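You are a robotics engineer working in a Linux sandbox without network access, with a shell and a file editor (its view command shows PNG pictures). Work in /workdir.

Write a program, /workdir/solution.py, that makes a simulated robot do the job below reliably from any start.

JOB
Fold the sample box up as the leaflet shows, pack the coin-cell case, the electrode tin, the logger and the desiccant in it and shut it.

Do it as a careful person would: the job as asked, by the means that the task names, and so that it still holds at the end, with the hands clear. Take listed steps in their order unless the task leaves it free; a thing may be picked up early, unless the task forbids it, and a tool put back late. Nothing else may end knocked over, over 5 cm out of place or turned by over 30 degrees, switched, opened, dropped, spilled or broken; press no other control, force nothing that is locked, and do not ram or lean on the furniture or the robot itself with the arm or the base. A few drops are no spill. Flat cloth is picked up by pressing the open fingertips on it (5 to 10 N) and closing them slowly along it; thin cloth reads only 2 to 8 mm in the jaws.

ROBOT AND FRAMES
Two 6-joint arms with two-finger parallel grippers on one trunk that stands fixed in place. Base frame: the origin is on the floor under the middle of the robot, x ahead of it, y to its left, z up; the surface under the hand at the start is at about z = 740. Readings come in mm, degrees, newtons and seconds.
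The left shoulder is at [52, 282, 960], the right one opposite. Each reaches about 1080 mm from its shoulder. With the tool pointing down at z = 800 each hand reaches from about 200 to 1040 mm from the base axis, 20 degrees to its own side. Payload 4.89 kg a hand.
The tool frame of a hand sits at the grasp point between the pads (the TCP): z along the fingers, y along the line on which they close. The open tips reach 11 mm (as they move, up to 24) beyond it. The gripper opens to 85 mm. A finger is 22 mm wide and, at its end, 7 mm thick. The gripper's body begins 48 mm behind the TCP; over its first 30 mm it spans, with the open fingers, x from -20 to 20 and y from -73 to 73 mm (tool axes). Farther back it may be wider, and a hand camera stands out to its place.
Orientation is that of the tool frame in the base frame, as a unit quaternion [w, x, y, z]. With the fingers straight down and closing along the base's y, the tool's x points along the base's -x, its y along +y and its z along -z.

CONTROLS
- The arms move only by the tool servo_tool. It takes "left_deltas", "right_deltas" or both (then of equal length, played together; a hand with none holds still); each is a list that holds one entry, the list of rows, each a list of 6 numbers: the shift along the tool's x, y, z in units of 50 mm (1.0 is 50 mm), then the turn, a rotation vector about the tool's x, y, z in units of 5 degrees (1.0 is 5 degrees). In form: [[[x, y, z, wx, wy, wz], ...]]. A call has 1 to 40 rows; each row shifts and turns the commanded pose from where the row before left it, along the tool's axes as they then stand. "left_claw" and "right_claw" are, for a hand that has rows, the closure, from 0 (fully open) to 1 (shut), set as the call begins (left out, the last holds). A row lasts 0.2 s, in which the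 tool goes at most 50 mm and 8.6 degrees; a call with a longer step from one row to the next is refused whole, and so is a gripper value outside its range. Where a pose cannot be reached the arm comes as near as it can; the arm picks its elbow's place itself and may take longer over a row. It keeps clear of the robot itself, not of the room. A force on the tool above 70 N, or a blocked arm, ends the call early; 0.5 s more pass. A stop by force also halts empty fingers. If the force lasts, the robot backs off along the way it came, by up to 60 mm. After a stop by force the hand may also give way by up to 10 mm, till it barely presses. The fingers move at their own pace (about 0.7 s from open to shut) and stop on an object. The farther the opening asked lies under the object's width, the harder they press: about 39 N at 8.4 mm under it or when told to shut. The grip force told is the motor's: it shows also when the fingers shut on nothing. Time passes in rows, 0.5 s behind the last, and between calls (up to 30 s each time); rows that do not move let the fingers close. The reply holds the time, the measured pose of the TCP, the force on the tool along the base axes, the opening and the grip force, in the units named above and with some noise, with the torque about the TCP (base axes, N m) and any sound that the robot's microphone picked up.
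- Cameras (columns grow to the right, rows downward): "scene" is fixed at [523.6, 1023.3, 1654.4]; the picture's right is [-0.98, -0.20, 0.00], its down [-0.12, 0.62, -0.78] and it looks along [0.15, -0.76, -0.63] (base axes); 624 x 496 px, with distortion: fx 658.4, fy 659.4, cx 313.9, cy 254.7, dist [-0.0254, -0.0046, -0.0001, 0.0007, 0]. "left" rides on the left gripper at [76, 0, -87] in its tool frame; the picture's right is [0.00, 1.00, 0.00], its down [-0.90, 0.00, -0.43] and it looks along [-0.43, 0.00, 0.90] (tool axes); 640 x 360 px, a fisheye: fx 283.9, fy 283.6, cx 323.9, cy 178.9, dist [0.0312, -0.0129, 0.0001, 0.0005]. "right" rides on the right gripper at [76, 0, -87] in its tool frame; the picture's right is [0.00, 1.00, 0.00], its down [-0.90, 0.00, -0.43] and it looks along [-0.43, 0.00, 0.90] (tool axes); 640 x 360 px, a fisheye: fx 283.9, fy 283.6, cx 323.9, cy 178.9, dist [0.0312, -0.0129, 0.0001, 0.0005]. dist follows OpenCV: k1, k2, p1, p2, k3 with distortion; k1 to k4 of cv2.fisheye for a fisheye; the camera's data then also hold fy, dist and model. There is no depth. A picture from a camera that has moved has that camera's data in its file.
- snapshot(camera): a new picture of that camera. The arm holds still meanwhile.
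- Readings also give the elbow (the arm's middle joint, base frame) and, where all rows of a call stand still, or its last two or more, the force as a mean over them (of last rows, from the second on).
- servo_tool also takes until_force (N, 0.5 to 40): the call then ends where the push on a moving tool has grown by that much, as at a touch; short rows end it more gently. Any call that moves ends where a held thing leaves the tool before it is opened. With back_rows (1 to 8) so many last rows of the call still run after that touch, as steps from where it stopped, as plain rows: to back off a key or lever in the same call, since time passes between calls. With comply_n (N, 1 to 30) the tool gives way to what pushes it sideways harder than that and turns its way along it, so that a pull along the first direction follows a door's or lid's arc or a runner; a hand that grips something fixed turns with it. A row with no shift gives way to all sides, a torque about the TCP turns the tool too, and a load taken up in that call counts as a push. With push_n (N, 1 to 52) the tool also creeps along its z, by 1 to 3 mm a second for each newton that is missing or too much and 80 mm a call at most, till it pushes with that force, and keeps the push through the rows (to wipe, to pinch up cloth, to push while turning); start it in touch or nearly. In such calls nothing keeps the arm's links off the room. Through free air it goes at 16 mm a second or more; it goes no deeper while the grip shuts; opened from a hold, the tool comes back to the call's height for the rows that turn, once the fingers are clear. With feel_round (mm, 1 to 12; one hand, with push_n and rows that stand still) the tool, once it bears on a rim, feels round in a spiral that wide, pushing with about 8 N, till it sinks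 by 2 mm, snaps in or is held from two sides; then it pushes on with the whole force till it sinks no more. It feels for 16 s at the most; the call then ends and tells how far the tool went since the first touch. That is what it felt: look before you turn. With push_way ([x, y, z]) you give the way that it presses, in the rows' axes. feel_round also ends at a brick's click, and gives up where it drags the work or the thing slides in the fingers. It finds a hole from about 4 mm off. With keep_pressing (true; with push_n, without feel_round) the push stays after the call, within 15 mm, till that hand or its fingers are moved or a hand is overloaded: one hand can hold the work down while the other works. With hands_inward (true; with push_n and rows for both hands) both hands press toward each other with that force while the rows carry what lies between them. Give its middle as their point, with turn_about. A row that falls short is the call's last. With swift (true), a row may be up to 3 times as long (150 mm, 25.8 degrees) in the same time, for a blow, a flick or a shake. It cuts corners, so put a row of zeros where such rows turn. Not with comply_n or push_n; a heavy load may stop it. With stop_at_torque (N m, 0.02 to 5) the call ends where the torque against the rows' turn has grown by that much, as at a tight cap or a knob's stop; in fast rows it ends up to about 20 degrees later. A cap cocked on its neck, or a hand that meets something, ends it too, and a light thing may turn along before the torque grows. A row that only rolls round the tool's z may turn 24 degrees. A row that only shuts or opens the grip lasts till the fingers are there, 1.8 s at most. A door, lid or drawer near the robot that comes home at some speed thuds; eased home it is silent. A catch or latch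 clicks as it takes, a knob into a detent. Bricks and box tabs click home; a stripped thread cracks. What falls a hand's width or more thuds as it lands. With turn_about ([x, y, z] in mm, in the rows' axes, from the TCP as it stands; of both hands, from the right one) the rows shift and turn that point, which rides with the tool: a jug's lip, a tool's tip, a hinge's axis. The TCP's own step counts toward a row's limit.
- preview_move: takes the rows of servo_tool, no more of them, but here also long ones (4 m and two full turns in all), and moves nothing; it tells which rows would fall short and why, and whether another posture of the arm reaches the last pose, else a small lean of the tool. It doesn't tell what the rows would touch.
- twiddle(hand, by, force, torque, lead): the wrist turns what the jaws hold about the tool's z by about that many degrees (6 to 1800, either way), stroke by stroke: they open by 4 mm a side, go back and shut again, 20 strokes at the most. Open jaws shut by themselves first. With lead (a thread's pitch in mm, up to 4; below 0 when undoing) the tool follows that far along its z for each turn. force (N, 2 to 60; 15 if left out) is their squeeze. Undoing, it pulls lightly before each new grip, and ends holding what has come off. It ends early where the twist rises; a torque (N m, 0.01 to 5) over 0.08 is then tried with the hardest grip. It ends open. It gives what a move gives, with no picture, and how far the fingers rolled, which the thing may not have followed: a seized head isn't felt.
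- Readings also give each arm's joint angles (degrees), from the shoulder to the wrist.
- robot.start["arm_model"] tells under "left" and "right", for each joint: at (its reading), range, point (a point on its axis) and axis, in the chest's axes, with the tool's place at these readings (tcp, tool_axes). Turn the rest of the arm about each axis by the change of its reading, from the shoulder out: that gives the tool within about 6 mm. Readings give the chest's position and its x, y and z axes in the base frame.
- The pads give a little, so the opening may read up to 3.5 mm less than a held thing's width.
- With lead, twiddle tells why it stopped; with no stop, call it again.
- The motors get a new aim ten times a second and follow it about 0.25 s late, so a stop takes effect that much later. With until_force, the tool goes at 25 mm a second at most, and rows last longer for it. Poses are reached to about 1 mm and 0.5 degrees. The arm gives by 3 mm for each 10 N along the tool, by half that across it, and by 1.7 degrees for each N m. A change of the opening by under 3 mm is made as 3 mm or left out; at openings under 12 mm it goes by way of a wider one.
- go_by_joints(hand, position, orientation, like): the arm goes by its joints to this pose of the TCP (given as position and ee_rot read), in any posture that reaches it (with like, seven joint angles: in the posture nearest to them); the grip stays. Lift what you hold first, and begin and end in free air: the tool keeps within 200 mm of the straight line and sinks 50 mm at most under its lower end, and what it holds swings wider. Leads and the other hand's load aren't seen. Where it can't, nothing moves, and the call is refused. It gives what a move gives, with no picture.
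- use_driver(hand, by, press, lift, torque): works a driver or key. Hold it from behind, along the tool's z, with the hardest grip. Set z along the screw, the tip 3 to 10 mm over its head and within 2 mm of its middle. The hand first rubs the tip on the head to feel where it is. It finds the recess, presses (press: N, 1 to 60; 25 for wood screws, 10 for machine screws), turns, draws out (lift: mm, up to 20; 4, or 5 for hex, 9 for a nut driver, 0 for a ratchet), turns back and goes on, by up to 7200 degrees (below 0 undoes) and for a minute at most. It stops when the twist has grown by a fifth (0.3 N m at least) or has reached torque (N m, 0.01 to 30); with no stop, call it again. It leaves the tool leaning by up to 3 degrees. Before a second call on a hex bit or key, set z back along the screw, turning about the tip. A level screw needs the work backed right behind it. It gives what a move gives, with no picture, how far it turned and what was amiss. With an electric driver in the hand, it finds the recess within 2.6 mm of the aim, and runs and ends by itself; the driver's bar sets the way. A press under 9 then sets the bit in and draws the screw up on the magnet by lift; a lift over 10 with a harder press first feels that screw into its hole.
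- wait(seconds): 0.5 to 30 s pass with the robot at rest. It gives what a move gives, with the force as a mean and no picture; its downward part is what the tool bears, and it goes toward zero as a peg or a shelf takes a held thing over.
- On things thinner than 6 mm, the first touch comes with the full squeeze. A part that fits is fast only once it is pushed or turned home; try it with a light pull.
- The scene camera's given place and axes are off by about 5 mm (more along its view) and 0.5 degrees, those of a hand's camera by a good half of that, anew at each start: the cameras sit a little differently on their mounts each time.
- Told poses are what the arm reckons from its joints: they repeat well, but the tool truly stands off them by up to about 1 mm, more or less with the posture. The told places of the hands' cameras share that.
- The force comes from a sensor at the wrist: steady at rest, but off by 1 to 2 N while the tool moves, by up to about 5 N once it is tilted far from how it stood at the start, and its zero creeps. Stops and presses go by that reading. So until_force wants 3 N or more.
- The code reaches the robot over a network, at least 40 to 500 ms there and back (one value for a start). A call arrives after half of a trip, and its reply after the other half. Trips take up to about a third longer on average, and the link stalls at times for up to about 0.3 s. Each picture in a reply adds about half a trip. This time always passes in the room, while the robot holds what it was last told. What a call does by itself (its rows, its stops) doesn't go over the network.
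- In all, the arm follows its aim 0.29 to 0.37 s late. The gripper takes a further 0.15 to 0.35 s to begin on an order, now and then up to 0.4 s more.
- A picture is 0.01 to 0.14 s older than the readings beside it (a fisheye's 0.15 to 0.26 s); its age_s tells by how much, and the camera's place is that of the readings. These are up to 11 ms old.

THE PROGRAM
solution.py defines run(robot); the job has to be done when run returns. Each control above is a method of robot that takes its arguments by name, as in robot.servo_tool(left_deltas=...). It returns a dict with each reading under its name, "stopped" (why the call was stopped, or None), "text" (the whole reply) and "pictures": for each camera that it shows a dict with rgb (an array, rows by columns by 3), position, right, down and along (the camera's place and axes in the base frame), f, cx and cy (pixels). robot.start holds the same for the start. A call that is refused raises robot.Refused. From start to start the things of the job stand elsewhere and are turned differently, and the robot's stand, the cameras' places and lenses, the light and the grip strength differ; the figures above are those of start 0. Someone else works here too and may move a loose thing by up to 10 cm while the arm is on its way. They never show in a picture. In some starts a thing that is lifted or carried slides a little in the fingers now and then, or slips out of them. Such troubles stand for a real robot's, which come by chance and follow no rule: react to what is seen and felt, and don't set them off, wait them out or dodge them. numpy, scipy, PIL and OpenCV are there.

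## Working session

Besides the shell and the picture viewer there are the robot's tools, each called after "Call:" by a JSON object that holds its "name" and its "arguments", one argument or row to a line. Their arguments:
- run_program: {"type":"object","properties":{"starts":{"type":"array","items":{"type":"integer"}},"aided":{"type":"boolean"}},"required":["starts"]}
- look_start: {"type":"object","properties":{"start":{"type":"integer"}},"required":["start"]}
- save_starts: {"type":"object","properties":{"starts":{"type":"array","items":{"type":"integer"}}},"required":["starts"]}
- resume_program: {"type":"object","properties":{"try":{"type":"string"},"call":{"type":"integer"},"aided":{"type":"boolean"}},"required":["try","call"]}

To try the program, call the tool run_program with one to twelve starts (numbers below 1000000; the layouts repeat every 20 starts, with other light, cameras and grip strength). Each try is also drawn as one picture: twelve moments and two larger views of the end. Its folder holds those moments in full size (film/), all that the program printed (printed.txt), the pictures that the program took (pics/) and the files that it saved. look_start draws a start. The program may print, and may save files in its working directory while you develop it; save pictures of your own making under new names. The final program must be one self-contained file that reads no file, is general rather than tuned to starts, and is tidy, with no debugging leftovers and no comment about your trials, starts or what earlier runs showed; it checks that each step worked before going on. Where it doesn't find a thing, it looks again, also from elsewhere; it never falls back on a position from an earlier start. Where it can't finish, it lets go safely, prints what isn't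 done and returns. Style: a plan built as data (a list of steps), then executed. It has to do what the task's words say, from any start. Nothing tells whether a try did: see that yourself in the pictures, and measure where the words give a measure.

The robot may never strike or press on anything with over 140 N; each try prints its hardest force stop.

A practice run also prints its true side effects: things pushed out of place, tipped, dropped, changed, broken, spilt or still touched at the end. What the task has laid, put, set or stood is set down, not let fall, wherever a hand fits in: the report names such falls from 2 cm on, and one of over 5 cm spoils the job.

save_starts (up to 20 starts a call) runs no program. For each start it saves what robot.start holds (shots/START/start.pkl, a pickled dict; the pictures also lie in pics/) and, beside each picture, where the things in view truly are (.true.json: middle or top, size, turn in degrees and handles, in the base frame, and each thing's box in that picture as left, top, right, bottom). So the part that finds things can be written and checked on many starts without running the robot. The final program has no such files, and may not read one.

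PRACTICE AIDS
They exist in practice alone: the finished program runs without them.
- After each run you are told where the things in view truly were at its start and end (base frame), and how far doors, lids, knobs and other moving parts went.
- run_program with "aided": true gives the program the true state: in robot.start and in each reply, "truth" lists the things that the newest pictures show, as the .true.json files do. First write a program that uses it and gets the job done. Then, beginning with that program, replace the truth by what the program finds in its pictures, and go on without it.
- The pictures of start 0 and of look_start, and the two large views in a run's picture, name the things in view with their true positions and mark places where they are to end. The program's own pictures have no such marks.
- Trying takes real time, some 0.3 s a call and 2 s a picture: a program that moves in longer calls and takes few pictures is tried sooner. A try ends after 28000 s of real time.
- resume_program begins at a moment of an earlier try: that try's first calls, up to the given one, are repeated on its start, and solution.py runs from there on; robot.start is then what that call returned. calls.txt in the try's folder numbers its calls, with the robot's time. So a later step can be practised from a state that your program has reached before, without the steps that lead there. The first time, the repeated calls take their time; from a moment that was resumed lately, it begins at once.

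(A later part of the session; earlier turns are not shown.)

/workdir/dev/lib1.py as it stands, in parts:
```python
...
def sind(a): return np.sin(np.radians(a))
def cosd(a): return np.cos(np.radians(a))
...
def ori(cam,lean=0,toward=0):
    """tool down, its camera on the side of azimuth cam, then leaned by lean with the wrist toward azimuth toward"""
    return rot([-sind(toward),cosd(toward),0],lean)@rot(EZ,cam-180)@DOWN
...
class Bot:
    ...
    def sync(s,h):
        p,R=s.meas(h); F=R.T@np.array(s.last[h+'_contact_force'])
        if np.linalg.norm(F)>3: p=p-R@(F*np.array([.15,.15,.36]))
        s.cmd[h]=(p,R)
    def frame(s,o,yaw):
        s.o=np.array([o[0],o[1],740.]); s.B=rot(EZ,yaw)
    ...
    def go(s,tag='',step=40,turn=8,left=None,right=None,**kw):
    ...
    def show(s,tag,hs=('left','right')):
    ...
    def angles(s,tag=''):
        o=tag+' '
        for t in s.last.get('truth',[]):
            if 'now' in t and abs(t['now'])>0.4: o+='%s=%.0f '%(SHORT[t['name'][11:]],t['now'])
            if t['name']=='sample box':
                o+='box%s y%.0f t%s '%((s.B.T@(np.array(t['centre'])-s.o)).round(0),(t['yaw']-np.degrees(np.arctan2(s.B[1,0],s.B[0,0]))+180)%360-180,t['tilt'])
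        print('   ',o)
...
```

Call:
{"name": "run_program", "arguments": {
  "starts": [12],
  "aided": true
}}

```text
start 12: the program ran to its end; ended at 257 s after 45 calls; force stops 0; side effects: sample box is still touched; picture: runs/012_start12/film.png
truly, at the start (base frame, mm): sample box middle [535.0, -12.0, 741.0], turned -1.0 degrees; coin-cell case middle [697.0, -307.0, 748.0], turned 79.0 degrees; sample box inside top [535.0, -10.0, 743.0], turned -1.0 degrees; electrode tin middle [610.0, -288.0, 749.0], turned 47.0 degrees; logger middle [853.0, 273.0, 748.0], turned 90.0 degrees; desiccant middle [751.0, 183.0, 748.0], turned 65.0 degrees; sample box right front ear middle [644.0, -128.0, 741.0], turned to -0.0 degrees (shut 90.0, open 0.0); sample box right lid wing middle [637.0, 215.0, 741.0], turned to 0.0 degrees (shut 90.0, open 0.0); sample box inner wall middle [534.0, -184.0, 741.0], turned to -0.0 degrees (shut 90.0, open 0.0); sample box lid middle [537.0, 213.0, 741.0], turned to 0.0 degrees (shut 90.0, open 0.0); sample box right back ear middle [646.0, 102.0, 741.0], turned to 0.0 degrees (shut 90.0, open 0.0); sample box wall top middle [534.0, -155.0, 741.0], turned to -0.0 degrees (shut 90.0, open 0.0); sample box back wall middle [536.0, 103.0, 741.0], turned to -0.0 degrees (shut 90.0, open 0.0); sample box lid flap middle [538.0, 318.0, 741.0], turned to 0.0 degrees (shut 90.0, open 0.0); sample box front wall middle [534.0, -126.0, 741.0], turned to -0.0 degrees (shut 90.0, open 0.0); sample box left lid wing middle [438.0, 217.0, 741.0], turned to 0.0 degrees (shut 90.0, open 0.0)
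truly, at the end (base frame, mm): sample box middle [539.0, -12.0, 741.0], turned 0.0 degrees; coin-cell case middle [697.0, -307.0, 748.0], turned 79.0 degrees; sample box inside top [539.0, -10.0, 743.0], turned 0.0 degrees; electrode tin middle [610.0, -288.0, 749.0], turned 47.0 degrees; logger middle [853.0, 273.0, 748.0], turned 90.0 degrees; desiccant middle [751.0, 183.0, 748.0], turned 65.0 degrees; sample box back wall middle [540.0, 103.0, 741.0], turned to 0.3 degrees (shut 90.0, open 0.0); sample box right side middle [649.0, -12.0, 742.0], turned to 0.3 degrees (shut 90.0, open 0.0); sample box right back ear middle [650.0, 102.0, 742.0], turned to 0.3 degrees (shut 90.0, open 0.0); sample box left side middle [430.0, -11.0, 746.0], turned to 10.8 degrees (shut 90.0, open 0.0); sample box left front ear middle [429.0, -126.0, 746.0], turned to -0.0 degrees (shut 90.0, open 0.0); sample box left back ear middle [431.0, 103.0, 746.0], turned to 0.1 degrees (shut 90.0, open 0.0); sample box front wall middle [538.0, -126.0, 742.0], turned to -0.0 degrees (shut 90.0, open 0.0); sample box lid middle [541.0, 213.0, 742.0], turned to -0.3 degrees (shut 90.0, open 0.0); sample box right front ear middle [648.0, -127.0, 742.0], turned to -0.0 degrees (shut 90.0, open 0.0); sample box right lid wing middle [640.0, 215.0, 742.0], turned to -0.0 degrees (shut 90.0, open 0.0)
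truly, parts that move: sample box right front ear turns from 90 (shut) to 0 (open) degrees: -0 at the start, -0 to -0 on the way, -0 at the end; sample box right lid wing turns from 90 (shut) to 0 (open) degrees: 0 at the start, 0 to 0 on the way, -0 at the end; sample box inner wall turns from 90 (shut) to 0 (open) degrees: -0 at the start, -0 to -0 on the way, -0 at the end; sample box lid turns from 90 (shut) to 0 (open) degrees: 0 at the start, -0.3 to 0 on the way, -0.3 at the end; sample box right back ear turns from 90 (shut) to 0 (open) degrees: 0 at the start, 0 to 0.3 on the way, 0.3 at the end; sample box wall top turns from 90 (shut) to 0 (open) degrees: -0 at the start, -0 to -0 on the way, -0 at the end; sample box back wall turns from 90 (shut) to 0 (open) degrees: -0 at the start, -0 to 0.3 on the way, 0.3 at the end; sample box lid flap turns from 90 (shut) to 0 (open) degrees: 0 at the start, 0 to 0 on the way, 0 at the end
press |l [29.9 45.3 -4.8] e[ 0.1  0.2 15.1] a0.1 F[-9.2  1.5 36.9] 
     box[0. 0. 1.] y1 t0 
bite |r [-144.   -40.3   -1.5] e[-4.  -0.3  0.5] a0.5 F[-8.2 -1.4  3.1] 
arc |r [-134.1  -41.1   26.5] e[-4.6 -1.1 -0.4] a0.7 F[-10.7  -1.5   0.1] 
     box[3. 0. 1.] y1 t0 LS=33 
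held 1 |r [-77.5 -39.7  31.6] F[ 0.2 -0.1 -0.8] 
     box[3. 0. 1.] y1 t0 LS=11 
    released box[3. 0. 1.] y1 t0 LS=11 
held 3 |r [-77.5 -39.6  31.9] F[ 0.1 -0.2 -0.5] 
     box[3. 0. 1.] y1 t0 LS=11 
    released box[3. 0. 1.] y1 t0 LS=11 
held 6 |r [-77.5 -39.5  31.8] F[-0.7 -0.4 -0.8] 
     box[4. 0. 1.] y1 t0 LS=11 
    released box[4. 0. 1.] y1 t0 LS=11 
held 10 |r [-77.7 -39.9  32. ] F[ 0.2 -0.5 -0.9] 
     box[4. 0. 1.] y1 t0 LS=11 
    released box[4. 0. 1.] y1 t0 LS=11 
held 20 |r [-78.1 -40.2  32. ] F[-0.4  0.1 -0.8] 
     box[4. 0. 1.] y1 t0 LS=11 
    released box[4. 0. 1.] y1 t0 LS=11 
held 30 |r [-78.5 -39.4  32. ] F[ 0.1 -0.1 -0.6] 
     box[4. 0. 1.] y1 t0 LS=11 
    released box[4. 0. 1.] y1 t0 LS=11 
held 30 |r [-78.2 -39.4  31.8] F[-0.1 -0.3 -1.3] 
     box[4. 0. 1.] y1 t0 LS=11 
    released box[4. 0. 1.] y1 t0 LS=11 
held 20 |r [-71.2 -39.8  26.7] F[ 0.1  0.1 -0.2] 
     box[4. 0. 1.] y1 t0 LS=11 
    released box[4. 0. 1.] y1 t0 LS=11 
held 30 |r [-70.6 -39.9  27. ] F[ 0.  -1.  -1.1] 
     box[4. 0. 1.] y1 t0 LS=11 
    released box[4. 0. 1.] y1 t0 LS=11 
    later box[4. 0. 1.] y1 t0 LS=11
```

```bash
cd /workdir/dev && sed -i 's/np.array(\[.15,.15,.36\])/np.array([.38,.38,.38])/' lib1.py && cat > t3.py <<'EOF'
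def run(robot):
    b=Bot(robot); b.frame([538,-12],0)
    QF=ori(180)
    first=True
    for th,w in ((120,0),(120,4),(120,8),(120,20),(134,8)):
        way=[] if first else [((-150,-40,60),QF),((-150,-40,18),None)]
        first=False
        for a in np.arange(th%10+50,th+.1,10):
            if a<=90: way.append(((-(84+11+48*cosd(a)+1.5*sind(a)),-40,max(8,35*sind(a))),None))
            else: way.append(((-(84+11+35*cosd(a)+1.5*sind(a)-1.5),-40,0.5+35*sind(a)-1.5*cosd(a)),None))
        b.go(None,right=way)
        if w: b.last=robot.wait(seconds=w)
        b.show('held %d'%w,['right']); b.angles()
        b.go(None,right=[((-130,-40,60),None),((-150,-40,60),None)],step=20); b.angles('released')
    b.last=robot.wait(seconds=5); b.angles('later')
EOF
cat lib1.py t3.py > ../solution.py
```

```text
(no output)
```

Call:
{"name": "resume_program", "arguments": {
  "try": "012_start12",
  "call": 8,
  "aided": true
}}

```text
start 12: the program ran to its end; ended at 85 s after 15 calls; force stops 0; side effects: sample box is still touched; picture: runs/013_start12/film.png
truly, at the start (base frame, mm): sample box middle [535.0, -12.0, 741.0], turned -1.0 degrees; coin-cell case middle [697.0, -307.0, 748.0], turned 79.0 degrees; sample box inside top [535.0, -10.0, 743.0], turned -1.0 degrees; electrode tin middle [610.0, -288.0, 749.0], turned 47.0 degrees; logger middle [853.0, 273.0, 748.0], turned 90.0 degrees; desiccant middle [751.0, 183.0, 748.0], turned 65.0 degrees; sample box right front ear middle [644.0, -128.0, 741.0], turned to -0.0 degrees (shut 90.0, open 0.0); sample box right lid wing middle [637.0, 215.0, 741.0], turned to 0.0 degrees (shut 90.0, open 0.0); sample box inner wall middle [534.0, -184.0, 741.0], turned to -0.0 degrees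 (shut 90.0, open 0.0); sample box lid middle [537.0, 213.0, 741.0], turned to 0.0 degrees (shut 90.0, open 0.0); sample box right back ear middle [646.0, 102.0, 741.0], turned to 0.0 degrees (shut 90.0, open 0.0); sample box wall top middle [534.0, -155.0, 741.0], turned to -0.0 degrees (shut 90.0, open 0.0); sample box back wall middle [536.0, 103.0, 741.0], turned to -0.0 degrees (shut 90.0, open 0.0); sample box lid flap middle [538.0, 318.0, 741.0], turned to 0.0 degrees (shut 90.0, open 0.0); sample box front wall middle [534.0, -126.0, 741.0], turned to -0.0 degrees (shut 90.0, open 0.0); sample box left lid wing middle [438.0, 217.0, 741.0], turned to 0.0 degrees (shut 90.0, open 0.0)
truly, at the end (base frame, mm): sample box middle [549.0, -11.0, 741.0], turned 3.0 degrees; coin-cell case middle [697.0, -307.0, 748.0], turned 79.0 degrees; sample box inside top [549.0, -9.0, 743.0], turned 3.0 degrees; electrode tin middle [610.0, -288.0, 749.0], turned 47.0 degrees; logger middle [853.0, 273.0, 748.0], turned 90.0 degrees; desiccant middle [751.0, 183.0, 748.0], turned 65.0 degrees; sample box back wall middle [544.0, 104.0, 742.0], turned to 0.3 degrees (shut 90.0, open 0.0); sample box left side middle [455.0, -15.0, 765.0], turned to 66.7 degrees (shut 90.0, open 0.0); sample box right side middle [658.0, -6.0, 742.0], turned to 0.2 degrees (shut 90.0, open 0.0); sample box right back ear middle [653.0, 108.0, 742.0], turned to 0.2 degrees (shut 90.0, open 0.0); sample box left front ear middle [460.0, -130.0, 765.0], turned to -0.0 degrees (shut 90.0, open 0.0); sample box left back ear middle [450.0, 99.0, 765.0], turned to 0.2 degrees (shut 90.0, open 0.0); sample box front wall middle [554.0, -125.0, 742.0], turned to 0.3 degrees (shut 90.0, open 0.0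); sample box lid middle [538.0, 213.0, 742.0], turned to -0.3 degrees (shut 90.0, open 0.0); sample box right front ear middle [664.0, -121.0, 742.0], turned to 0.1 degrees (shut 90.0, open 0.0); sample box right lid wing middle [638.0, 221.0, 742.0], turned to -0.0 degrees (shut 90.0, open 0.0)
truly, parts that move: sample box right front ear turns from 90 (shut) to 0 (open) degrees: -0 at the start, -0 to 0.1 on the way, 0.1 at the end; sample box right lid wing turns from 90 (shut) to 0 (open) degrees: 0 at the start, 0 to 0 on the way, -0 at the end; sample box inner wall turns from 90 (shut) to 0 (open) degrees: -0 at the start, -0 to -0 on the way, -0 at the end; sample box lid turns from 90 (shut) to 0 (open) degrees: 0 at the start, -0.3 to 0 on the way, -0.3 at the end; sample box right back ear turns from 90 (shut) to 0 (open) degrees: 0 at the start, 0 to 0.2 on the way, 0.2 at the end; sample box wall top turns from 90 (shut) to 0 (open) degrees: -0 at the start, -0.1 to -0 on the way, -0.1 at the end; sample box back wall turns from 90 (shut) to 0 (open) degrees: -0 at the start, -0 to 0.3 on the way, 0.3 at the end; sample box lid flap turns from 90 (shut) to 0 (open) degrees: 0 at the start, 0 to 0 on the way, 0 at the end
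held 0 |r [-71.9 -38.2  50.8] e[ 5.4  1.8 19.2] a2.5 F[ 2.  -1.6 40.9] 
     box[12.  1.  1.] y3 t0 LS=100 
    released box[12.  1.  1.] y3 t0 LS=48 
held 4 |r [-78.2 -39.9  32.8] e[-0.9  0.1  1.2] a0.5 F[-4.8  0.9  1.7] 
     box[11.  1.  1.] y3 t0 LS=98 
    released box[11.  1.  1.] y3 t0 LS=55 
held 8 |r [-78.9 -40.2  32.9] e[-1.6 -0.2  1.3] a0.5 F[-3.8 -0.3  1.5] 
     box[11.  1.  1.] y3 t0 LS=98 
    released box[11.  1.  1.] y3 t0 LS=56 
held 20 |r [-78.2 -39.6  33.3] e[-0.9  0.4  1.7] a0.5 F[-4.9  0.4  1.1] 
     box[11.  1.  1.] y3 t0 LS=98 
    released box[11.  1.  1.] y3 t0 LS=57 
held 8 |r [-71.  -39.6  29.8] e[-0.7  0.4  3.1] a0.6 F[-3.   0.6  3. ] 
     box[11.  1.  1.] y3 t0 LS=114 
    released box[11.  1.  1.] y3 t0 LS=67 
    later box[11.  1.  1.] y3 t0 LS=67
```

```bash
cd /workdir/dev; cat > geo.py <<'EOF'
import json,numpy as np
from collections import defaultdict
data=[]
for s in range(20):
    seen={}
    for c in ['scene','left','right']:
        for t in json.load(open(f'../shots/{s}/pics/000_{c}.true.json'))['things']: seen[t['name']]=t
    pts={}
    for n,t in seen.items():
        if n.startswith('sample box'):
            for k in ('centre','pivot','top'):
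                if k in t: pts[(n[11:],k)]=np.array(t[k][:2])
            if 'handles' in t: pts[(n[11:],'handle')]=np.array(t['handles'][0][:2])
    data.append([pts,np.array(seen['sample box']['centre'][:2]),np.radians(seen['sample box']['yaw'])])
def R(a): return np.array([[np.cos(a),-np.sin(a)],[np.sin(a),np.cos(a)]])
for it in range(10):
    m=defaultdict(list)
    for pts,o,a in data:
        for k,p in pts.items(): m[k].append(R(a).T@(p-o))
    M={k:np.mean(v,0) for k,v in m.items()}
    for d in data:
        A=np.array([M[k] for k in d[0]]); P=np.array(list(d[0].values()))
        a0,p0=A-A.mean(0),P-P.mean(0)
        d[2]=np.arctan2((a0[:,0]*p0[:,1]-a0[:,1]*p0[:,0]).sum(),(a0*p0).sum()); d[1]=P.mean(0)-R(d[2])@A.mean(0)
for k in sorted(M): print(k,M[k].round(1),len(m[k]))
json.dump([[*d[1].round(2),round(np.degrees(d[2]),3)] for d in data],open('trueposes.json','w'))
print(open('trueposes.json').read())
EOF
python3 geo.py; python3 -c "
import pickle
d=pickle.load(open('../shots/12/start.pkl','rb'))
print(d['arm_model']['left']['point'],d['arm_model']['left']['tcp'])"
```

```text
('', 'centre') [-0.  0.] 20
('back wall', 'centre') [-1.00e-01  1.15e+02] 15
('back wall', 'pivot') [ 0.1 89.2] 15
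('front wall', 'centre') [   0.  -114.5] 19
('front wall', 'pivot') [  0.  -88.9] 19
('inner wall', 'centre') [  -0.  -171.9] 20
('inner wall', 'handle') [  -0. -189.] 20
('inner wall', 'pivot') [   0.  -146.7] 20
('inside', 'top') [-0.   1.9] 20
('left back ear', 'centre') [-109.5  114.5] 9
('left back ear', 'handle') [-99.2 136.3] 9
('left back ear', 'pivot') [-110.1   86. ] 9
('left front ear', 'centre') [-109.5 -114.8] 14
('left front ear', 'handle') [ -99.3 -137.5] 14
('left front ear', 'pivot') [-110.3  -85.6] 14
('left lid wing', 'centre') [-99.3 227.8] 15
('left lid wing', 'handle') [-114.5  239.7] 15
('left lid wing', 'pivot') [-79.5 224.5] 15
('left side', 'centre') [-109.7    0.3] 11
('left side', 'pivot') [-83.9   0.3] 11
('lid', 'centre') [  0.  224.5] 19
('lid', 'pivot') [  0.  140.3] 19
('lid flap', 'centre') [1.000e-01 3.293e+02] 18
('lid flap', 'handle') [ -0.  343.3] 18
('lid flap', 'pivot') [ -0.  308.2] 18
('right back ear', 'centre') [109.5 114.5] 6
('right back ear', 'handle') [105.2 136.6] 6
('right back ear', 'pivot') [110.1  85.9] 6
('right front ear', 'centre') [ 109.4 -114.8] 12
('right front ear', 'handle') [ 105.2 -137.5] 12
('right front ear', 'pivot') [110.3 -85.5] 12
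('right lid wing', 'centre') [ 99.4 227.8] 16
('right lid wing', 'handle') [114.6 239.6] 16
('right lid wing', 'pivot') [ 79.6 224.6] 16
('right side', 'centre') [109.5   0.4] 4
('right side', 'pivot') [83.8  0.2] 4
('wall top', 'centre') [  -0.  -143.3] 20
('wall top', 'pivot') [   0. -140.] 20
[[657.64, 31.27, 172.127], [483.17, -145.49, -9.868], [684.73, 108.27, -25.282], [604.04, 27.02, 179.153], [640.64, -40.92, 8.689], [754.76, -60.26, -26.986], [785.66, -38.92, 179.003], [549.6, 126.75, 159.868], [560.21, -33.83, -29.058], [711.0, -141.91, 2.352], [584.93, 15.71, 44.865], [655.02, 29.09, 29.502], [535.34, -11.9, -0.487], [643.74, 5.64, 22.061], [644.94, 81.11, 8.06], [594.93, 39.72, -27.152], [623.14, 7.6, 25.272], [553.12, 49.2, 30.243], [697.9, -115.08, 17.595], [800.06, 36.1, -11.992]]
[[60.0, 420.0, 0.0], [41.2, 283.3, 0.0], [41.2, 283.3, 0.0], [146.1, 401.1, 415.8], [530.8, 348.2, 362.3], [513.5, 222.4, 362.3], [612.7, 208.6, 262.4]] [612.8, 208.5, 120.4]
```

```bash
cd /workdir/dev; for g in egl osmesa; do MUJOCO_GL=$g timeout 60 python3 -c "
import mujoco
m=mujoco.MjModel.from_xml_string('<mujoco><worldbody><light pos=\"0 0 1\"/><geom size=\".1\"/></worldbody></mujoco>'); d=mujoco.MjData(m)
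r=mujoco.Renderer(m,240,320); mujoco.mj_forward(m,d); r.update_scene(d); print('$g',r.render().mean())" 2>&1 | tail -1; done
```

```text
AttributeError: 'NoneType' object has no attribute 'eglQueryString'
AttributeError: 'NoneType' object has no attribute 'glGetError'
```

```bash
cd /workdir/dev; cat > mock.py <<'EOF'
"""Own rough model of the blank and two floating grippers, for checking paths."""
import numpy as np, mujoco, cv2
from scipy.spatial.transform import Rotation as Rot
T=2.8
def mirror(p): return [(-x,y) for x,y in p]
def rect(x0,x1,y0,y1): return [(x0,y0),(x1,y0),(x1,y1),(x0,y1)]
ear=[(87.5,87.5),(133,87.5),(133,126),(123,144.5),(87.5,144.5)]
wing=[(81.5,148.5),(92,153),(104,164),(114,180),(121.5,194),(121.5,286),(81.5,302)]
PANELS={ # name: parent, pivot, axis, length, polygons
 'right side':(None,(84,0),(0,-1,0),172,[rect(85.5,135,-86,86)]),
 'left side':(None,(-84,0),(0,1,0),172,[rect(-135,-85.5,-86,86)]),
 'right back ear':('right side',(110,85.8),(1,0,0),46,[ear]),
 'left back ear':('left side',(-110,85.8),(1,0,0),46,[mirror(ear)]),
 'right front ear':('right side',(110,-85.8),(-1,0,0),46,[[(x,-y) for x,y in ear]]),
 'left front ear':('left side',(-110,-85.8),(-1,0,0),46,[[(-x,-y) for x,y in ear]]),
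 'front wall':(None,(0,-89),(-1,0,0),168,[rect(-84,84,-140,-89)]),
 'wall top':('front wall',(0,-140),(-1,0,0),162,[rect(-81,81,-146.7,-140)]),
 'inner wall':('wall top',(0,-146.7),(-1,0,0),162,[[(-81,-146.7),(81,-146.7),(78,-195),(-78,-195)]]),
 'back wall':(None,(0,89),(1,0,0),168,[rect(-84,84,89,140.3)]),
 'lid':('back wall',(0,140.3),(1,0,0),160,[rect(-80,80,140.3,308.2)]),
 'lid flap':('lid',(0,308.2),(1,0,0),148,[[(-74,309.5),(74,309.5),(63,351),(-63,351)]]),
 'right lid wing':('lid',(79.6,224),(0,-1,0),154,[wing]),
 'left lid wing':('lid',(-79.6,224),(0,1,0),154,[mirror(wing)]),
}
ITEMS={'coin-cell case':(75,51,17),'electrode tin':(53,53,18),'logger':(66,34,16),'desiccant':(50,36,17)}
def tipz(gap): return np.interp(gap,[0,15,30,42,55,70,85],[23.8,23.8,23.2,22,20,16.3,11])
def build(box,items,mu):
    meshes=[]
    def geoms(name,polys,piv):
        s=''
        for i,p in enumerate(polys):
            v=[((x-piv[0])/1e3,(y-piv[1])/1e3,z/1e3) for x,y in p for z in (-T/2,T/2)]
            n=name.replace(' ','_')+str(i)
            meshes.append('<mesh name="%s" vertex="%s"/>'%(n,' '.join('%g %g %g'%q for q in v)))
            s+='<geom type="mesh" mesh="%s" density="190" friction="0.4" rgba=".8 .6 .35 1"/>'%n
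        return s
    def kids(par,pp):
        s=''
        for n,(p,piv,ax,L,polys) in PANELS.items():
            if p==par:
                s+='<body name="%s" pos="%g %g 0"><joint name="%s" axis="%g %g %g" armature="3e-5" damping="0.003" stiffness="1" range="-100 178"/>'%(n,(piv[0]-pp[0])/1e3,(piv[1]-pp[1])/1e3,n,*ax)+geoms(n,polys,piv)+kids(n,piv)+'</body>'
        return s
    b='<body name="box" pos="%g %g %g" euler="0 0 %g"><freejoint/><inertial pos="0 0 0" mass="0.03" diaginertia="1e-4 1e-4 2e-4"/>'%(box[0]/1e3,box[1]/1e3,.74+T/2e3,box[2])+geoms('base',[rect(-84,84,-89,89)],(0,0))+kids(None,(0,0))+'</body>'
    for n,(x,y,a) in items.items():
        s=np.array(ITEMS[n])/2e3
        g='type="cylinder" size="%g %g"'%(s[0],s[2]) if 'tin' in n else 'type="box" size="%g %g %g"'%tuple(s)
        b+='<body name="%s" pos="%g %g %g" euler="0 0 %g"><freejoint/><geom %s mass="0.03" friction="0.4" rgba=".2 .7 .3 1"/></body>'%(n,x/1e3,y/1e3,.74+s[2],a,g)
    for h,col in (('left','.3 .3 .6 1'),('right','.6 .25 .25 1')):
        ct='contype="2" conaffinity="1" rgba="%s" mass="0"'%col
        b+='<body name="%s" gravcomp="1"><joint name="%s" type="free" stiffness="2700" damping="60"/><inertial pos="0 0 0" mass="1" diaginertia="1 1 1"/>'%(h,h)
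        for n,t,sz,ps in (('palm','box',(18,24,16),(0,0,-65)),('body','box',(19,42,12),(0,0,-84)),('cyl','cylinder',(39,70),(0,0,-168)),('block','box',(12,18,19),(-44,0,-101)),('cam','box',(17,20,16),(79,0,-98))):
            b+='<geom name="%s_%s" type="%s" size="%s" pos="%s" friction="0.5" %s/>'%(h,n,t,' '.join('%g'%(v/1e3) for v in sz),' '.join('%g'%(v/1e3) for v in ps),ct)
        for sg in (1,-1):
            f='%s%d'%(h,sg)
            b+='<body name="%s" gravcomp="1"><joint name="%s" type="slide" axis="0 %d 0" damping="60" range="0 0.0426"/><joint name="%sz" type="slide" axis="0 0 1" stiffness="40000" damping="100"/><inertial pos="0 0 0" mass="0.2" diaginertia="1e-4 1e-4 1e-4"/>'%(f,f,sg,f)
            for n,sz,ps,fr in (('pad',(11,3.5,18.75),(0,3.5,-18.75),mu),('back',(10,3,17),(0,10,-23),.5),('kn',(13,13,5),(0,18,-48),.5),('link',(17,5,28),(0,45,-70),.5),('in',(18,5,28),(0,10,-75),.5)):
                b+='<geom name="%s_%s" type="box" size="%s" pos="%g %g %g" friction="%g" %s/>'%(f,n,' '.join('%g'%(v/1e3) for v in sz),ps[0]/1e3,sg*ps[1]/1e3,ps[2]/1e3,fr,ct)
            b+='</body>'
        b+='</body>'
    eq=''.join('<joint joint1="%s1" joint2="%s-1" solref="0.004 1"/>'%(h,h) for h in ('left','right'))
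    act=''.join('<position joint="%s%d" kp="9000" forcerange="-39 39"/>'%(h,s) for h in ('left','right') for s in (1,-1))
    ex='<exclude body1="front wall" body2="inner wall"/>'+''.join('<exclude body1="box" body2="%s"/>'%n for n in ())
    return '''<mujoco><option timestep="0.001" integrator="implicitfast" cone="elliptic" impratio="20"><flag midphase="disable"/></option>
<default><geom solref="0.003 1" solimp="0.97 0.995 0.001"/></default><asset>%s</asset>
<worldbody><geom name="table" type="plane" size="2 2 .1" pos="0 0 .74" friction="0.4" rgba=".4 .5 .6 1"/>%s</worldbody><equality>%s</equality><actuator>%s</actuator><contact>%s</contact></mujoco>'''%(''.join(meshes),b,eq,act,ex)
DOWN=np.array([[-1.,0,0],[0,1,0],[0,0,-1]])
class Refused(Exception): pass
class Robot:
    Refused=Refused
    def __init__(s,box=(535,-12,-0.5),items={},mu=0.8,fset=0.65,T0=1.25):
        s.m=m=mujoco.MjModel.from_xml_string(build(box,items,mu)); s.d=d=mujoco.MjData(m)
        s.items=items; s.fset=fset
        s.names=list(PANELS); s.jid=np.array([m.joint(n).id for n in s.names]); s.qa=m.jnt_qposadr[s.jid]
        s.Ty=np.array([PANELS[n][3] for n in s.names])*T0*1e-3
        s.mx=np.zeros(len(s.names)); s.rest=np.zeros(len(s.names)); s.latched=False
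        s.cmd={'left':(np.array([600.,250,1000]),DOWN),'right':(np.array([600.,-250,1000]),DOWN)}
        s.gap={'left':85.,'right':85.}; s.want=dict(s.gap); s.hits={}; s.frames=[]; s.calls=0
        for h in s.cmd:
            s.aim(h,*s.cmd[h]); a=m.joint(h).qposadr[0]; d.qpos[a:a+7]=m.qpos_spring[a:a+7]
            for sg in (1,-1): d.joint('%s%d'%(h,sg)).qpos=0.0425; d.joint('%s%dz'%(h,sg)).qpos=0.011
        s.hand={h:{g for g in range(m.ngeom) if (m.geom(g).name or '').startswith(h)} for h in s.cmd}
        s.tick(); s.start=s.reply(None)
    def aim(s,h,p,R):
        a=s.m.joint(h).qposadr[0]; q=Rot.from_matrix(R).as_quat(); s.m.qpos_spring[a:a+7]=np.r_[p/1e3,q[3],q[:3]]
    def tick(s,dt=0.01):
        m,d=s.m,s.d
        th=np.degrees(d.qpos[s.qa]); s.mx=np.maximum(s.mx,th)
        s.rest=np.maximum(s.rest,(s.fset-0.11)*np.maximum(s.mx-11,0))
        s.rest+=np.maximum(s.fset*(th-11)-s.rest,0)*dt/3
        m.jnt_stiffness[s.jid]=s.Ty/np.radians(np.maximum(s.mx-s.rest,10)); m.qpos_spring[s.qa]=np.radians(s.rest)
        i=s.names.index('front wall')
        if not s.latched and th[i]>86 and th[i+1]+th[i+2]>176: s.latched=True; s.sound=True
        if s.latched: m.jnt_stiffness[s.jid[i:i+3]]=20; m.qpos_spring[s.qa[i:i+3]]=np.pi/2
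        for k,h in enumerate(('left','right')):
            s.gap[h]+=np.clip(s.want[h]-s.gap[h],-120*dt,120*dt); d.ctrl[2*k:2*k+2]=s.gap[h]/2e3
            g=d.joint(h+'1').qpos[0]*2e3
            for sg in (1,-1):
                f='%s%d'%(h,sg); m.qpos_spring[m.joint(f+'z').qposadr[0]]=tipz(g)/1e3
                for n,a,b in (('link',(24,-50),(np.interp(g,[0,42,85],[56,62,63])-g/2,np.interp(g,[0,42,85],[-63,-75,-87])-tipz(g))),('in',(7,-47),(13-g/2,-80-tipz(g)))):
                    a,b=np.array(a,float),np.array(b,float); G=m.geom(f+'_'+n); c=(a+b)/2e3
                    G.pos[1:]=sg*c[0],c[1]; an=np.arctan2(b[0]-a[0],a[1]-b[1])*sg; G.quat[:]=np.cos(an/2),np.sin(an/2),0,0; G.size[2]=np.linalg.norm(b-a)/2e3
        mujoco.mj_step(m,d,int(round(dt*1000)))
    def force(s,h):
        a=s.m.joint(h).qposadr[0]; v=s.m.joint(h).dofadr[0]
        return s.d.qfrc_constraint[v:v+3].copy()
    def note(s):
        f=np.zeros(6)
        for i,c in enumerate(s.d.contact):
            for a,b in ((c.geom1,c.geom2),(c.geom2,c.geom1)):
                n=s.m.geom(a).name
                if n.startswith(('left','right')):
                    mujoco.mj_contactForce(s.m,s.d,i,f)
                    k=n[0]+':'+n.split('_')[1]+'>'+(s.m.body(s.m.geom_bodyid[b]).name.replace('world','table'))
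                    if f[0]>0.3: s.hits[k]=max(s.hits.get(k,0),f[0])
    def reply(s,stopped):
        d=s.d; r={'stopped':stopped,'time':round(d.time,1),'pictures':{}}
        for h in s.cmd:
            r[h+'_position']=list(d.body(h).xpos*1e3); r[h+'_ee_rot']=list(d.body(h).xquat); r[h+'_contact_force']=list(s.force(h)); r[h+'_finger_gap']=d.joint(h+'1').qpos[0]*2e3
            r[h+'_grip_force']=abs(d.actuator_force[0 if h=='left' else 2]); r[h+'_torque']=[0,0,0]
        def yaw(b): R=b.xmat.reshape(3,3); return np.degrees(np.arctan2(R[1,0],R[0,0]))
        b=d.body('box'); r['truth']=[{'name':'sample box','centre':list(b.xpos*1e3),'yaw':yaw(b),'tilt':round(np.degrees(np.arccos(min(1,b.xmat[8]))))}]
        r['truth']+=[{'name':'sample box '+n,'now':np.degrees(d.qpos[a])} for n,a in zip(s.names,s.qa)]
        r['truth']+=[{'name':n,'centre':list(d.body(n).xpos*1e3),'yaw':yaw(d.body(n))} for n in s.items]
        r['text']='time\n'+' '.join('%s:%.0f'%kv for kv in s.hits.items() if ':pad>' not in kv[0] and ':back>' not in kv[0] or kv[1]>25); s.hits={}
        if getattr(s,'sound',0): r['text']+=' sound: click'; s.sound=False
        s.calls+=1
        return r
    def idle(s,t):
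        for i in range(int(t*100)):
            s.tick()
            if i%10==0: s.note()
    def wait(s,seconds): s.idle(seconds); return s.reply(None)
    def snapshot(s,camera): s.idle(.1); r=s.reply(None); r['pictures'][camera]=None; return r
    def servo_tool(s,left_deltas=None,right_deltas=None,left_claw=None,right_claw=None,until_force=None,**kw):
        rows={h:v[0] for h,v in (('left',left_deltas),('right',right_deltas)) if v}
        for h,c in (('left',left_claw),('right',right_claw)):
            if c is not None: s.want[h]=85*(1-c) if c<1 else -9
        f0={h:s.force(h) for h in rows}; stop=None
        for i in range(len(next(iter(rows.values())))):
            n=20; st={h:s.cmd[h] for h in rows}
            for h in rows:
                r=np.array(rows[h][i]); assert np.linalg.norm(r[:3])<=1.0001 and np.linalg.norm(r[3:])*5<=8.61 or np.linalg.norm(r[3:5])<1e-6 and abs(r[5])*5<=24 and np.linalg.norm(r[:3])<1e-6,r
                if until_force: n=max(n,int(np.linalg.norm(r[:3])*200))
            for k in range(1,n+1):
                for h in rows:
                    r=np.array(rows[h][i])*k/n; p,R=st[h]
                    s.cmd[h]=(p+R@r[:3]*50,R@Rot.from_rotvec(np.radians(r[3:]*5)).as_matrix()); s.aim(h,*s.cmd[h])
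                s.tick()
                if k%5==0: s.note()
                for h in rows:
                    if until_force and np.any(rows[h][i]) and np.linalg.norm(s.force(h)-f0[h])>until_force: stop='stopped: the force on the tool changed by as much as was asked'
                    elif np.linalg.norm(s.force(h))>70 and k%5==0: stop='stopped: FORCE'
                    if stop: s.cmd[h]=(s.d.body(h).xpos*1e3,s.cmd[h][1]); s.aim(h,*s.cmd[h]); break
                if stop: break
            if stop: break
        s.idle(0.9)
        return s.reply(stop)
    def view(s,eye,at,W=400,H=300,f=None,tag=''):
        eye,at=np.array(eye,float),np.array(at,float); z=at-eye; f=f or np.linalg.norm(z)*W/420; z/=np.linalg.norm(z); x=np.cross(z,[0,0,1]); x/=np.linalg.norm(x); y=np.cross(z,x)
        u,v=np.meshgrid(np.arange(W)-W/2,np.arange(H)-H/2); D=z+u[...,None]/f*x+v[...,None]/f*y; D/=np.linalg.norm(D,axis=2,keepdims=True)
        gid=np.zeros(W*H,np.int32); dist=np.zeros(W*H); N=np.zeros(W*H*3)
        mujoco.mj_multiRay(s.m,s.d,eye/1e3,D.ravel().copy(),None,1,-1,gid,dist,N,W*H,10.)
        gid=gid.reshape(H,W); sh=0.45+0.55*np.abs(N.reshape(H,W,3)@np.array([.3,.45,.84]))
        im=s.m.geom_rgba[gid][...,:3]*sh[...,None]; im[gid<0]=1
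        im[1:][gid[1:]!=gid[:-1]]*=.5; im[:,1:][gid[:,1:]!=gid[:,:-1]]*=.5
        im=(im*255).astype(np.uint8); cv2.putText(im,tag,(4,14),0,.45,(255,255,0),1); s.frames.append(im)
    def sheet(s,path,n=4):
        fr=s.frames+[s.frames[0]*0]*(-len(s.frames)%n)
        cv2.imwrite(path,np.vstack([np.hstack(fr[i:i+n]) for i in range(0,len(fr),n)])[...,::-1])
EOF
cat > t4.py <<'EOF'
def V(b,tag,eye=(-350,-450,450),at=(0,0,30)):
    if hasattr(b.r,'view'): b.r.view(b.o+b.B@eye,b.o+b.B@at,tag=tag)
def hold(b,h,x,y,Q,depth=14):
    b.go(None,**{h:[((x,y,70),Q),((x,y,6),None)],h+'_claw':0})
    b.go(None,**{h:[((x,y,-15),None)]},step=3,until_force=4)
    t,_=b.aim(h); b.go('press',**{h:[(t-[0,0,depth],None)]},step=7)
def run(robot):
    b=Bot(robot); b.frame([535.3,-11.9],-0.5)
    QH=ori(90,25,90); QF=ori(180)
    hold(b,'left',-30,45,QH)
    s=1
    b.go('low',right=[((155*s,-40,60),QF),((155*s,-40,8),None),((152*s,-40,-2),None,5)],right_claw=1)
    b.go('bite',right=[((141*s,-40,-2),None)],step=4); V(b,'bite')
    r=46
    b.go('arc',right=[((s*(95+r*cosd(a)),-40,-2+r*sind(a)),None) for a in (10,20,30,40)]); b.angles(); V(b,'arc')
    b.go('sweep',right=[((s*95,-40,27),None),((s*68,-40,25),None)],step=10); b.last=robot.wait(seconds=4); b.angles(); V(b,'over')
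    b.go('off',right=[((s*110,-40,60),None)],step=20); b.angles(); V(b,'free')
EOF
cat > runmock.py <<'EOF'
import sys,time,mock
src=''.join(open(f).read() for f in sys.argv[1:])
g={}; exec(compile(src,'sol','exec'),g)
t=time.time(); r=mock.Robot(**g.get('MOCK',{}))
try: g['run'](r)
finally:
    print('sim',round(r.d.time,1),'calls',r.calls,'real',round(time.time()-t,1))
    if r.frames: r.sheet('../pics/mock.png')
EOF
python3 runmock.py lib1.py t4.py
```

```text
press |l [-30.   44.8  -4.6] e[ 0.  -0.2 13.5] a0.0 F[ 0.  -0.4 36.8]  
low |r [152.6 -40.   -0.1] e[0.6 0.  1.9] a0.0 F[1.6 0.  5.2]  
bite |r [145.6 -40.   -0.1] e[ 4.6 -0.   1.9] a0.0 F[12.5 -0.1  5.2]  
arc |r [135.4 -40.8  29.2] e[ 5.2 -0.8  1.6] a0.0 F[12.8 -2.9  3.5]  
     box[-2. -0.  1.] y-0 t0 RS=35 LS=1 
sweep |r [ 70.9 -40.   25.5] e[ 2.9 -0.   0.5] a0.0 F[6.6 0.9 2.9]  
     box[-5.  0.  1.] y-1 t0 RS=129 LS=1 
off |r [110. -40.  60.] F[0. 0. 0.]  
     box[-5.  0.  1.] y-1 t0 RS=74 LS=1 
sim 21.0 calls 10 real 10.1
```

View /workdir/pics/mock.png

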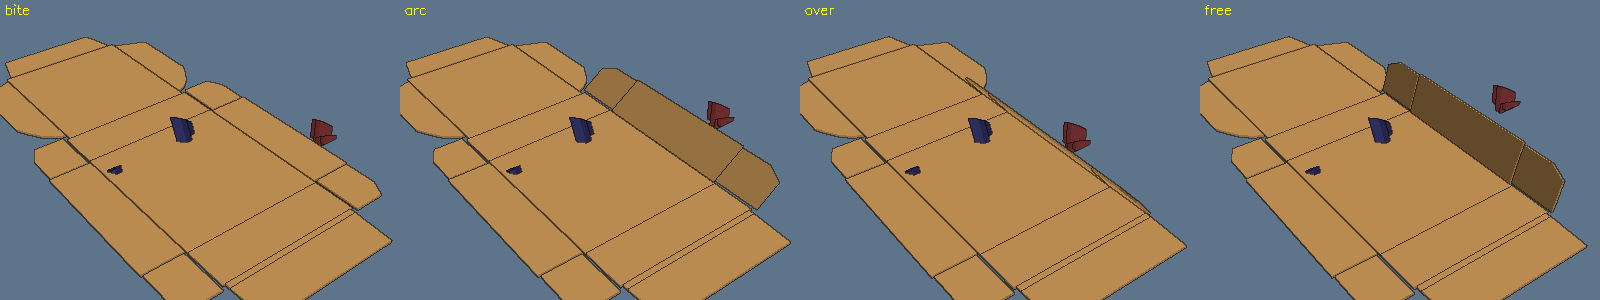

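```bash
cd /workdir/dev; python3 - <<'EOF'
s=open('mock.py').read()
a=s.index("        u,v=np.meshgrid(np.arange(W)-W/2"); b=s.index("        im[1:][gid[1:]")
s=s[:a]+'''        C=np.array([x,y,z]); zb=np.zeros((H,W)); gid=np.zeros((H,W),int); im=np.zeros((H,W,3))+[.4,.5,.6]; m,d=s.m,s.d
        u,v=np.meshgrid((np.arange(W)-W/2)/f,(np.arange(H)-H/2)/f)
        from scipy.spatial import ConvexHull
        for g in range(1,m.ngeom):
            t=m.geom_type[g]; sz=m.geom_size[g]
            if t==6: V=np.array([[a,b,c] for a in (-1,1) for b in (-1,1) for c in (-1,1)])*sz
            elif t==5: V=np.array([[sz[0]*np.cos(a),sz[0]*np.sin(a),c*sz[1]] for a in np.arange(12)*np.pi/6 for c in (-1,1)])
            else: k=m.geom_dataid[g]; V=m.mesh_vert[m.mesh_vertadr[k]:][:m.mesh_vertnum[k]].astype(float)
            P=((V@d.geom_xmat[g].reshape(3,3).T+d.geom_xpos[g])*1e3-eye)@C.T
            if P[:,2].min()<20: continue
            hull=ConvexHull(P); uv=np.round((P[:,:2]/P[:,2:]*f+[W/2,H/2])*16).astype(np.int32)
            for tri,e in zip(hull.simplices,hull.equations):
                if e[3]<=0: continue
                mk=np.zeros((H,W),np.uint8); cv2.fillConvexPoly(mk,uv[tri],1,8,4); i=np.nonzero(mk)
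                iz=np.minimum(-(e[0]*u[i]+e[1]*v[i]+e[2])/e[3],1/P[tri,2].min()); ok=iz>zb[i]; i=(i[0][ok],i[1][ok])
                zb[i]=iz[ok]; gid[i]=g; im[i]=m.geom_rgba[g][:3]*(0.5+0.5*abs((C.T@e[:3])@np.array([.3,.45,.84])))
'''+s[b:]
s=s.replace("""            g=d.joint(h+'1').qpos[0]*2e3
            for sg""","""            g=d.qpos[s.ga[h]]*2e3
            if abs(g-s.drawn.get(h,-9))<0.3: continue
            s.drawn[h]=g
            for sg""").replace("s.items=items;","s.ga={h:m.joint(h+'1').qposadr[0] for h in ('left','right')}; s.drawn={}; s.items=items;")
s=s.replace('timestep="0.001"','timestep="0.002"').replace("int(round(dt*1000))","int(round(dt*500))").replace('solref="0.003 1"','solref="0.004 1"')
s=s.replace("""    def note(s):
        f=np.zeros(6)
        for i,c in enumerate(s.d.contact):
""","""    def note(s):
        f=np.zeros(6); G=s.d.contact.geom
        for i in np.nonzero((s.m.geom_contype[G]==2).any(1))[0]:
            c=s.d.contact[int(i)]; i=int(i)
""").replace("W=400,H=300","W=400,H=320")
open('mock.py','w').write(s)
EOF
python3 runmock.py lib1.py t4.py
```

```text
press |l [-30.   44.8  -4.7] e[ 0.  -0.2 13.5] a0.0 F[ 0.  -0.4 36.7]  
low |r [152.4 -40.   -0.1] e[0.4 0.  1.9] a0.0 F[0. 0. 0.]  
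bite |r [145.5 -40.1  -0.1] e[ 4.5 -0.1  1.9] a0.0 F[10.6 -0.7  0.1]  
arc |r [135.3 -40.8  29.1] e[ 5.  -0.8  1.5] a0.0 F[12.6 -2.8  3.3]  
     box[-2. -0.  1.] y-0 t0 RS=35 LS=1 LBE=0 
sweep |r [ 70.9 -40.1  25.5] e[ 2.9 -0.1  0.5] a0.0 F[7.4 0.1 1.9]  
     box[-5.  0.  1.] y-2 t0 RS=129 LS=1 LBE=0 
off |r [110. -40.  60.] F[0. 0. 0.]  
     box[-5.  0.  1.] y-2 t0 RS=74 LS=1 
sim 20.9 calls 10 real 5.7
```

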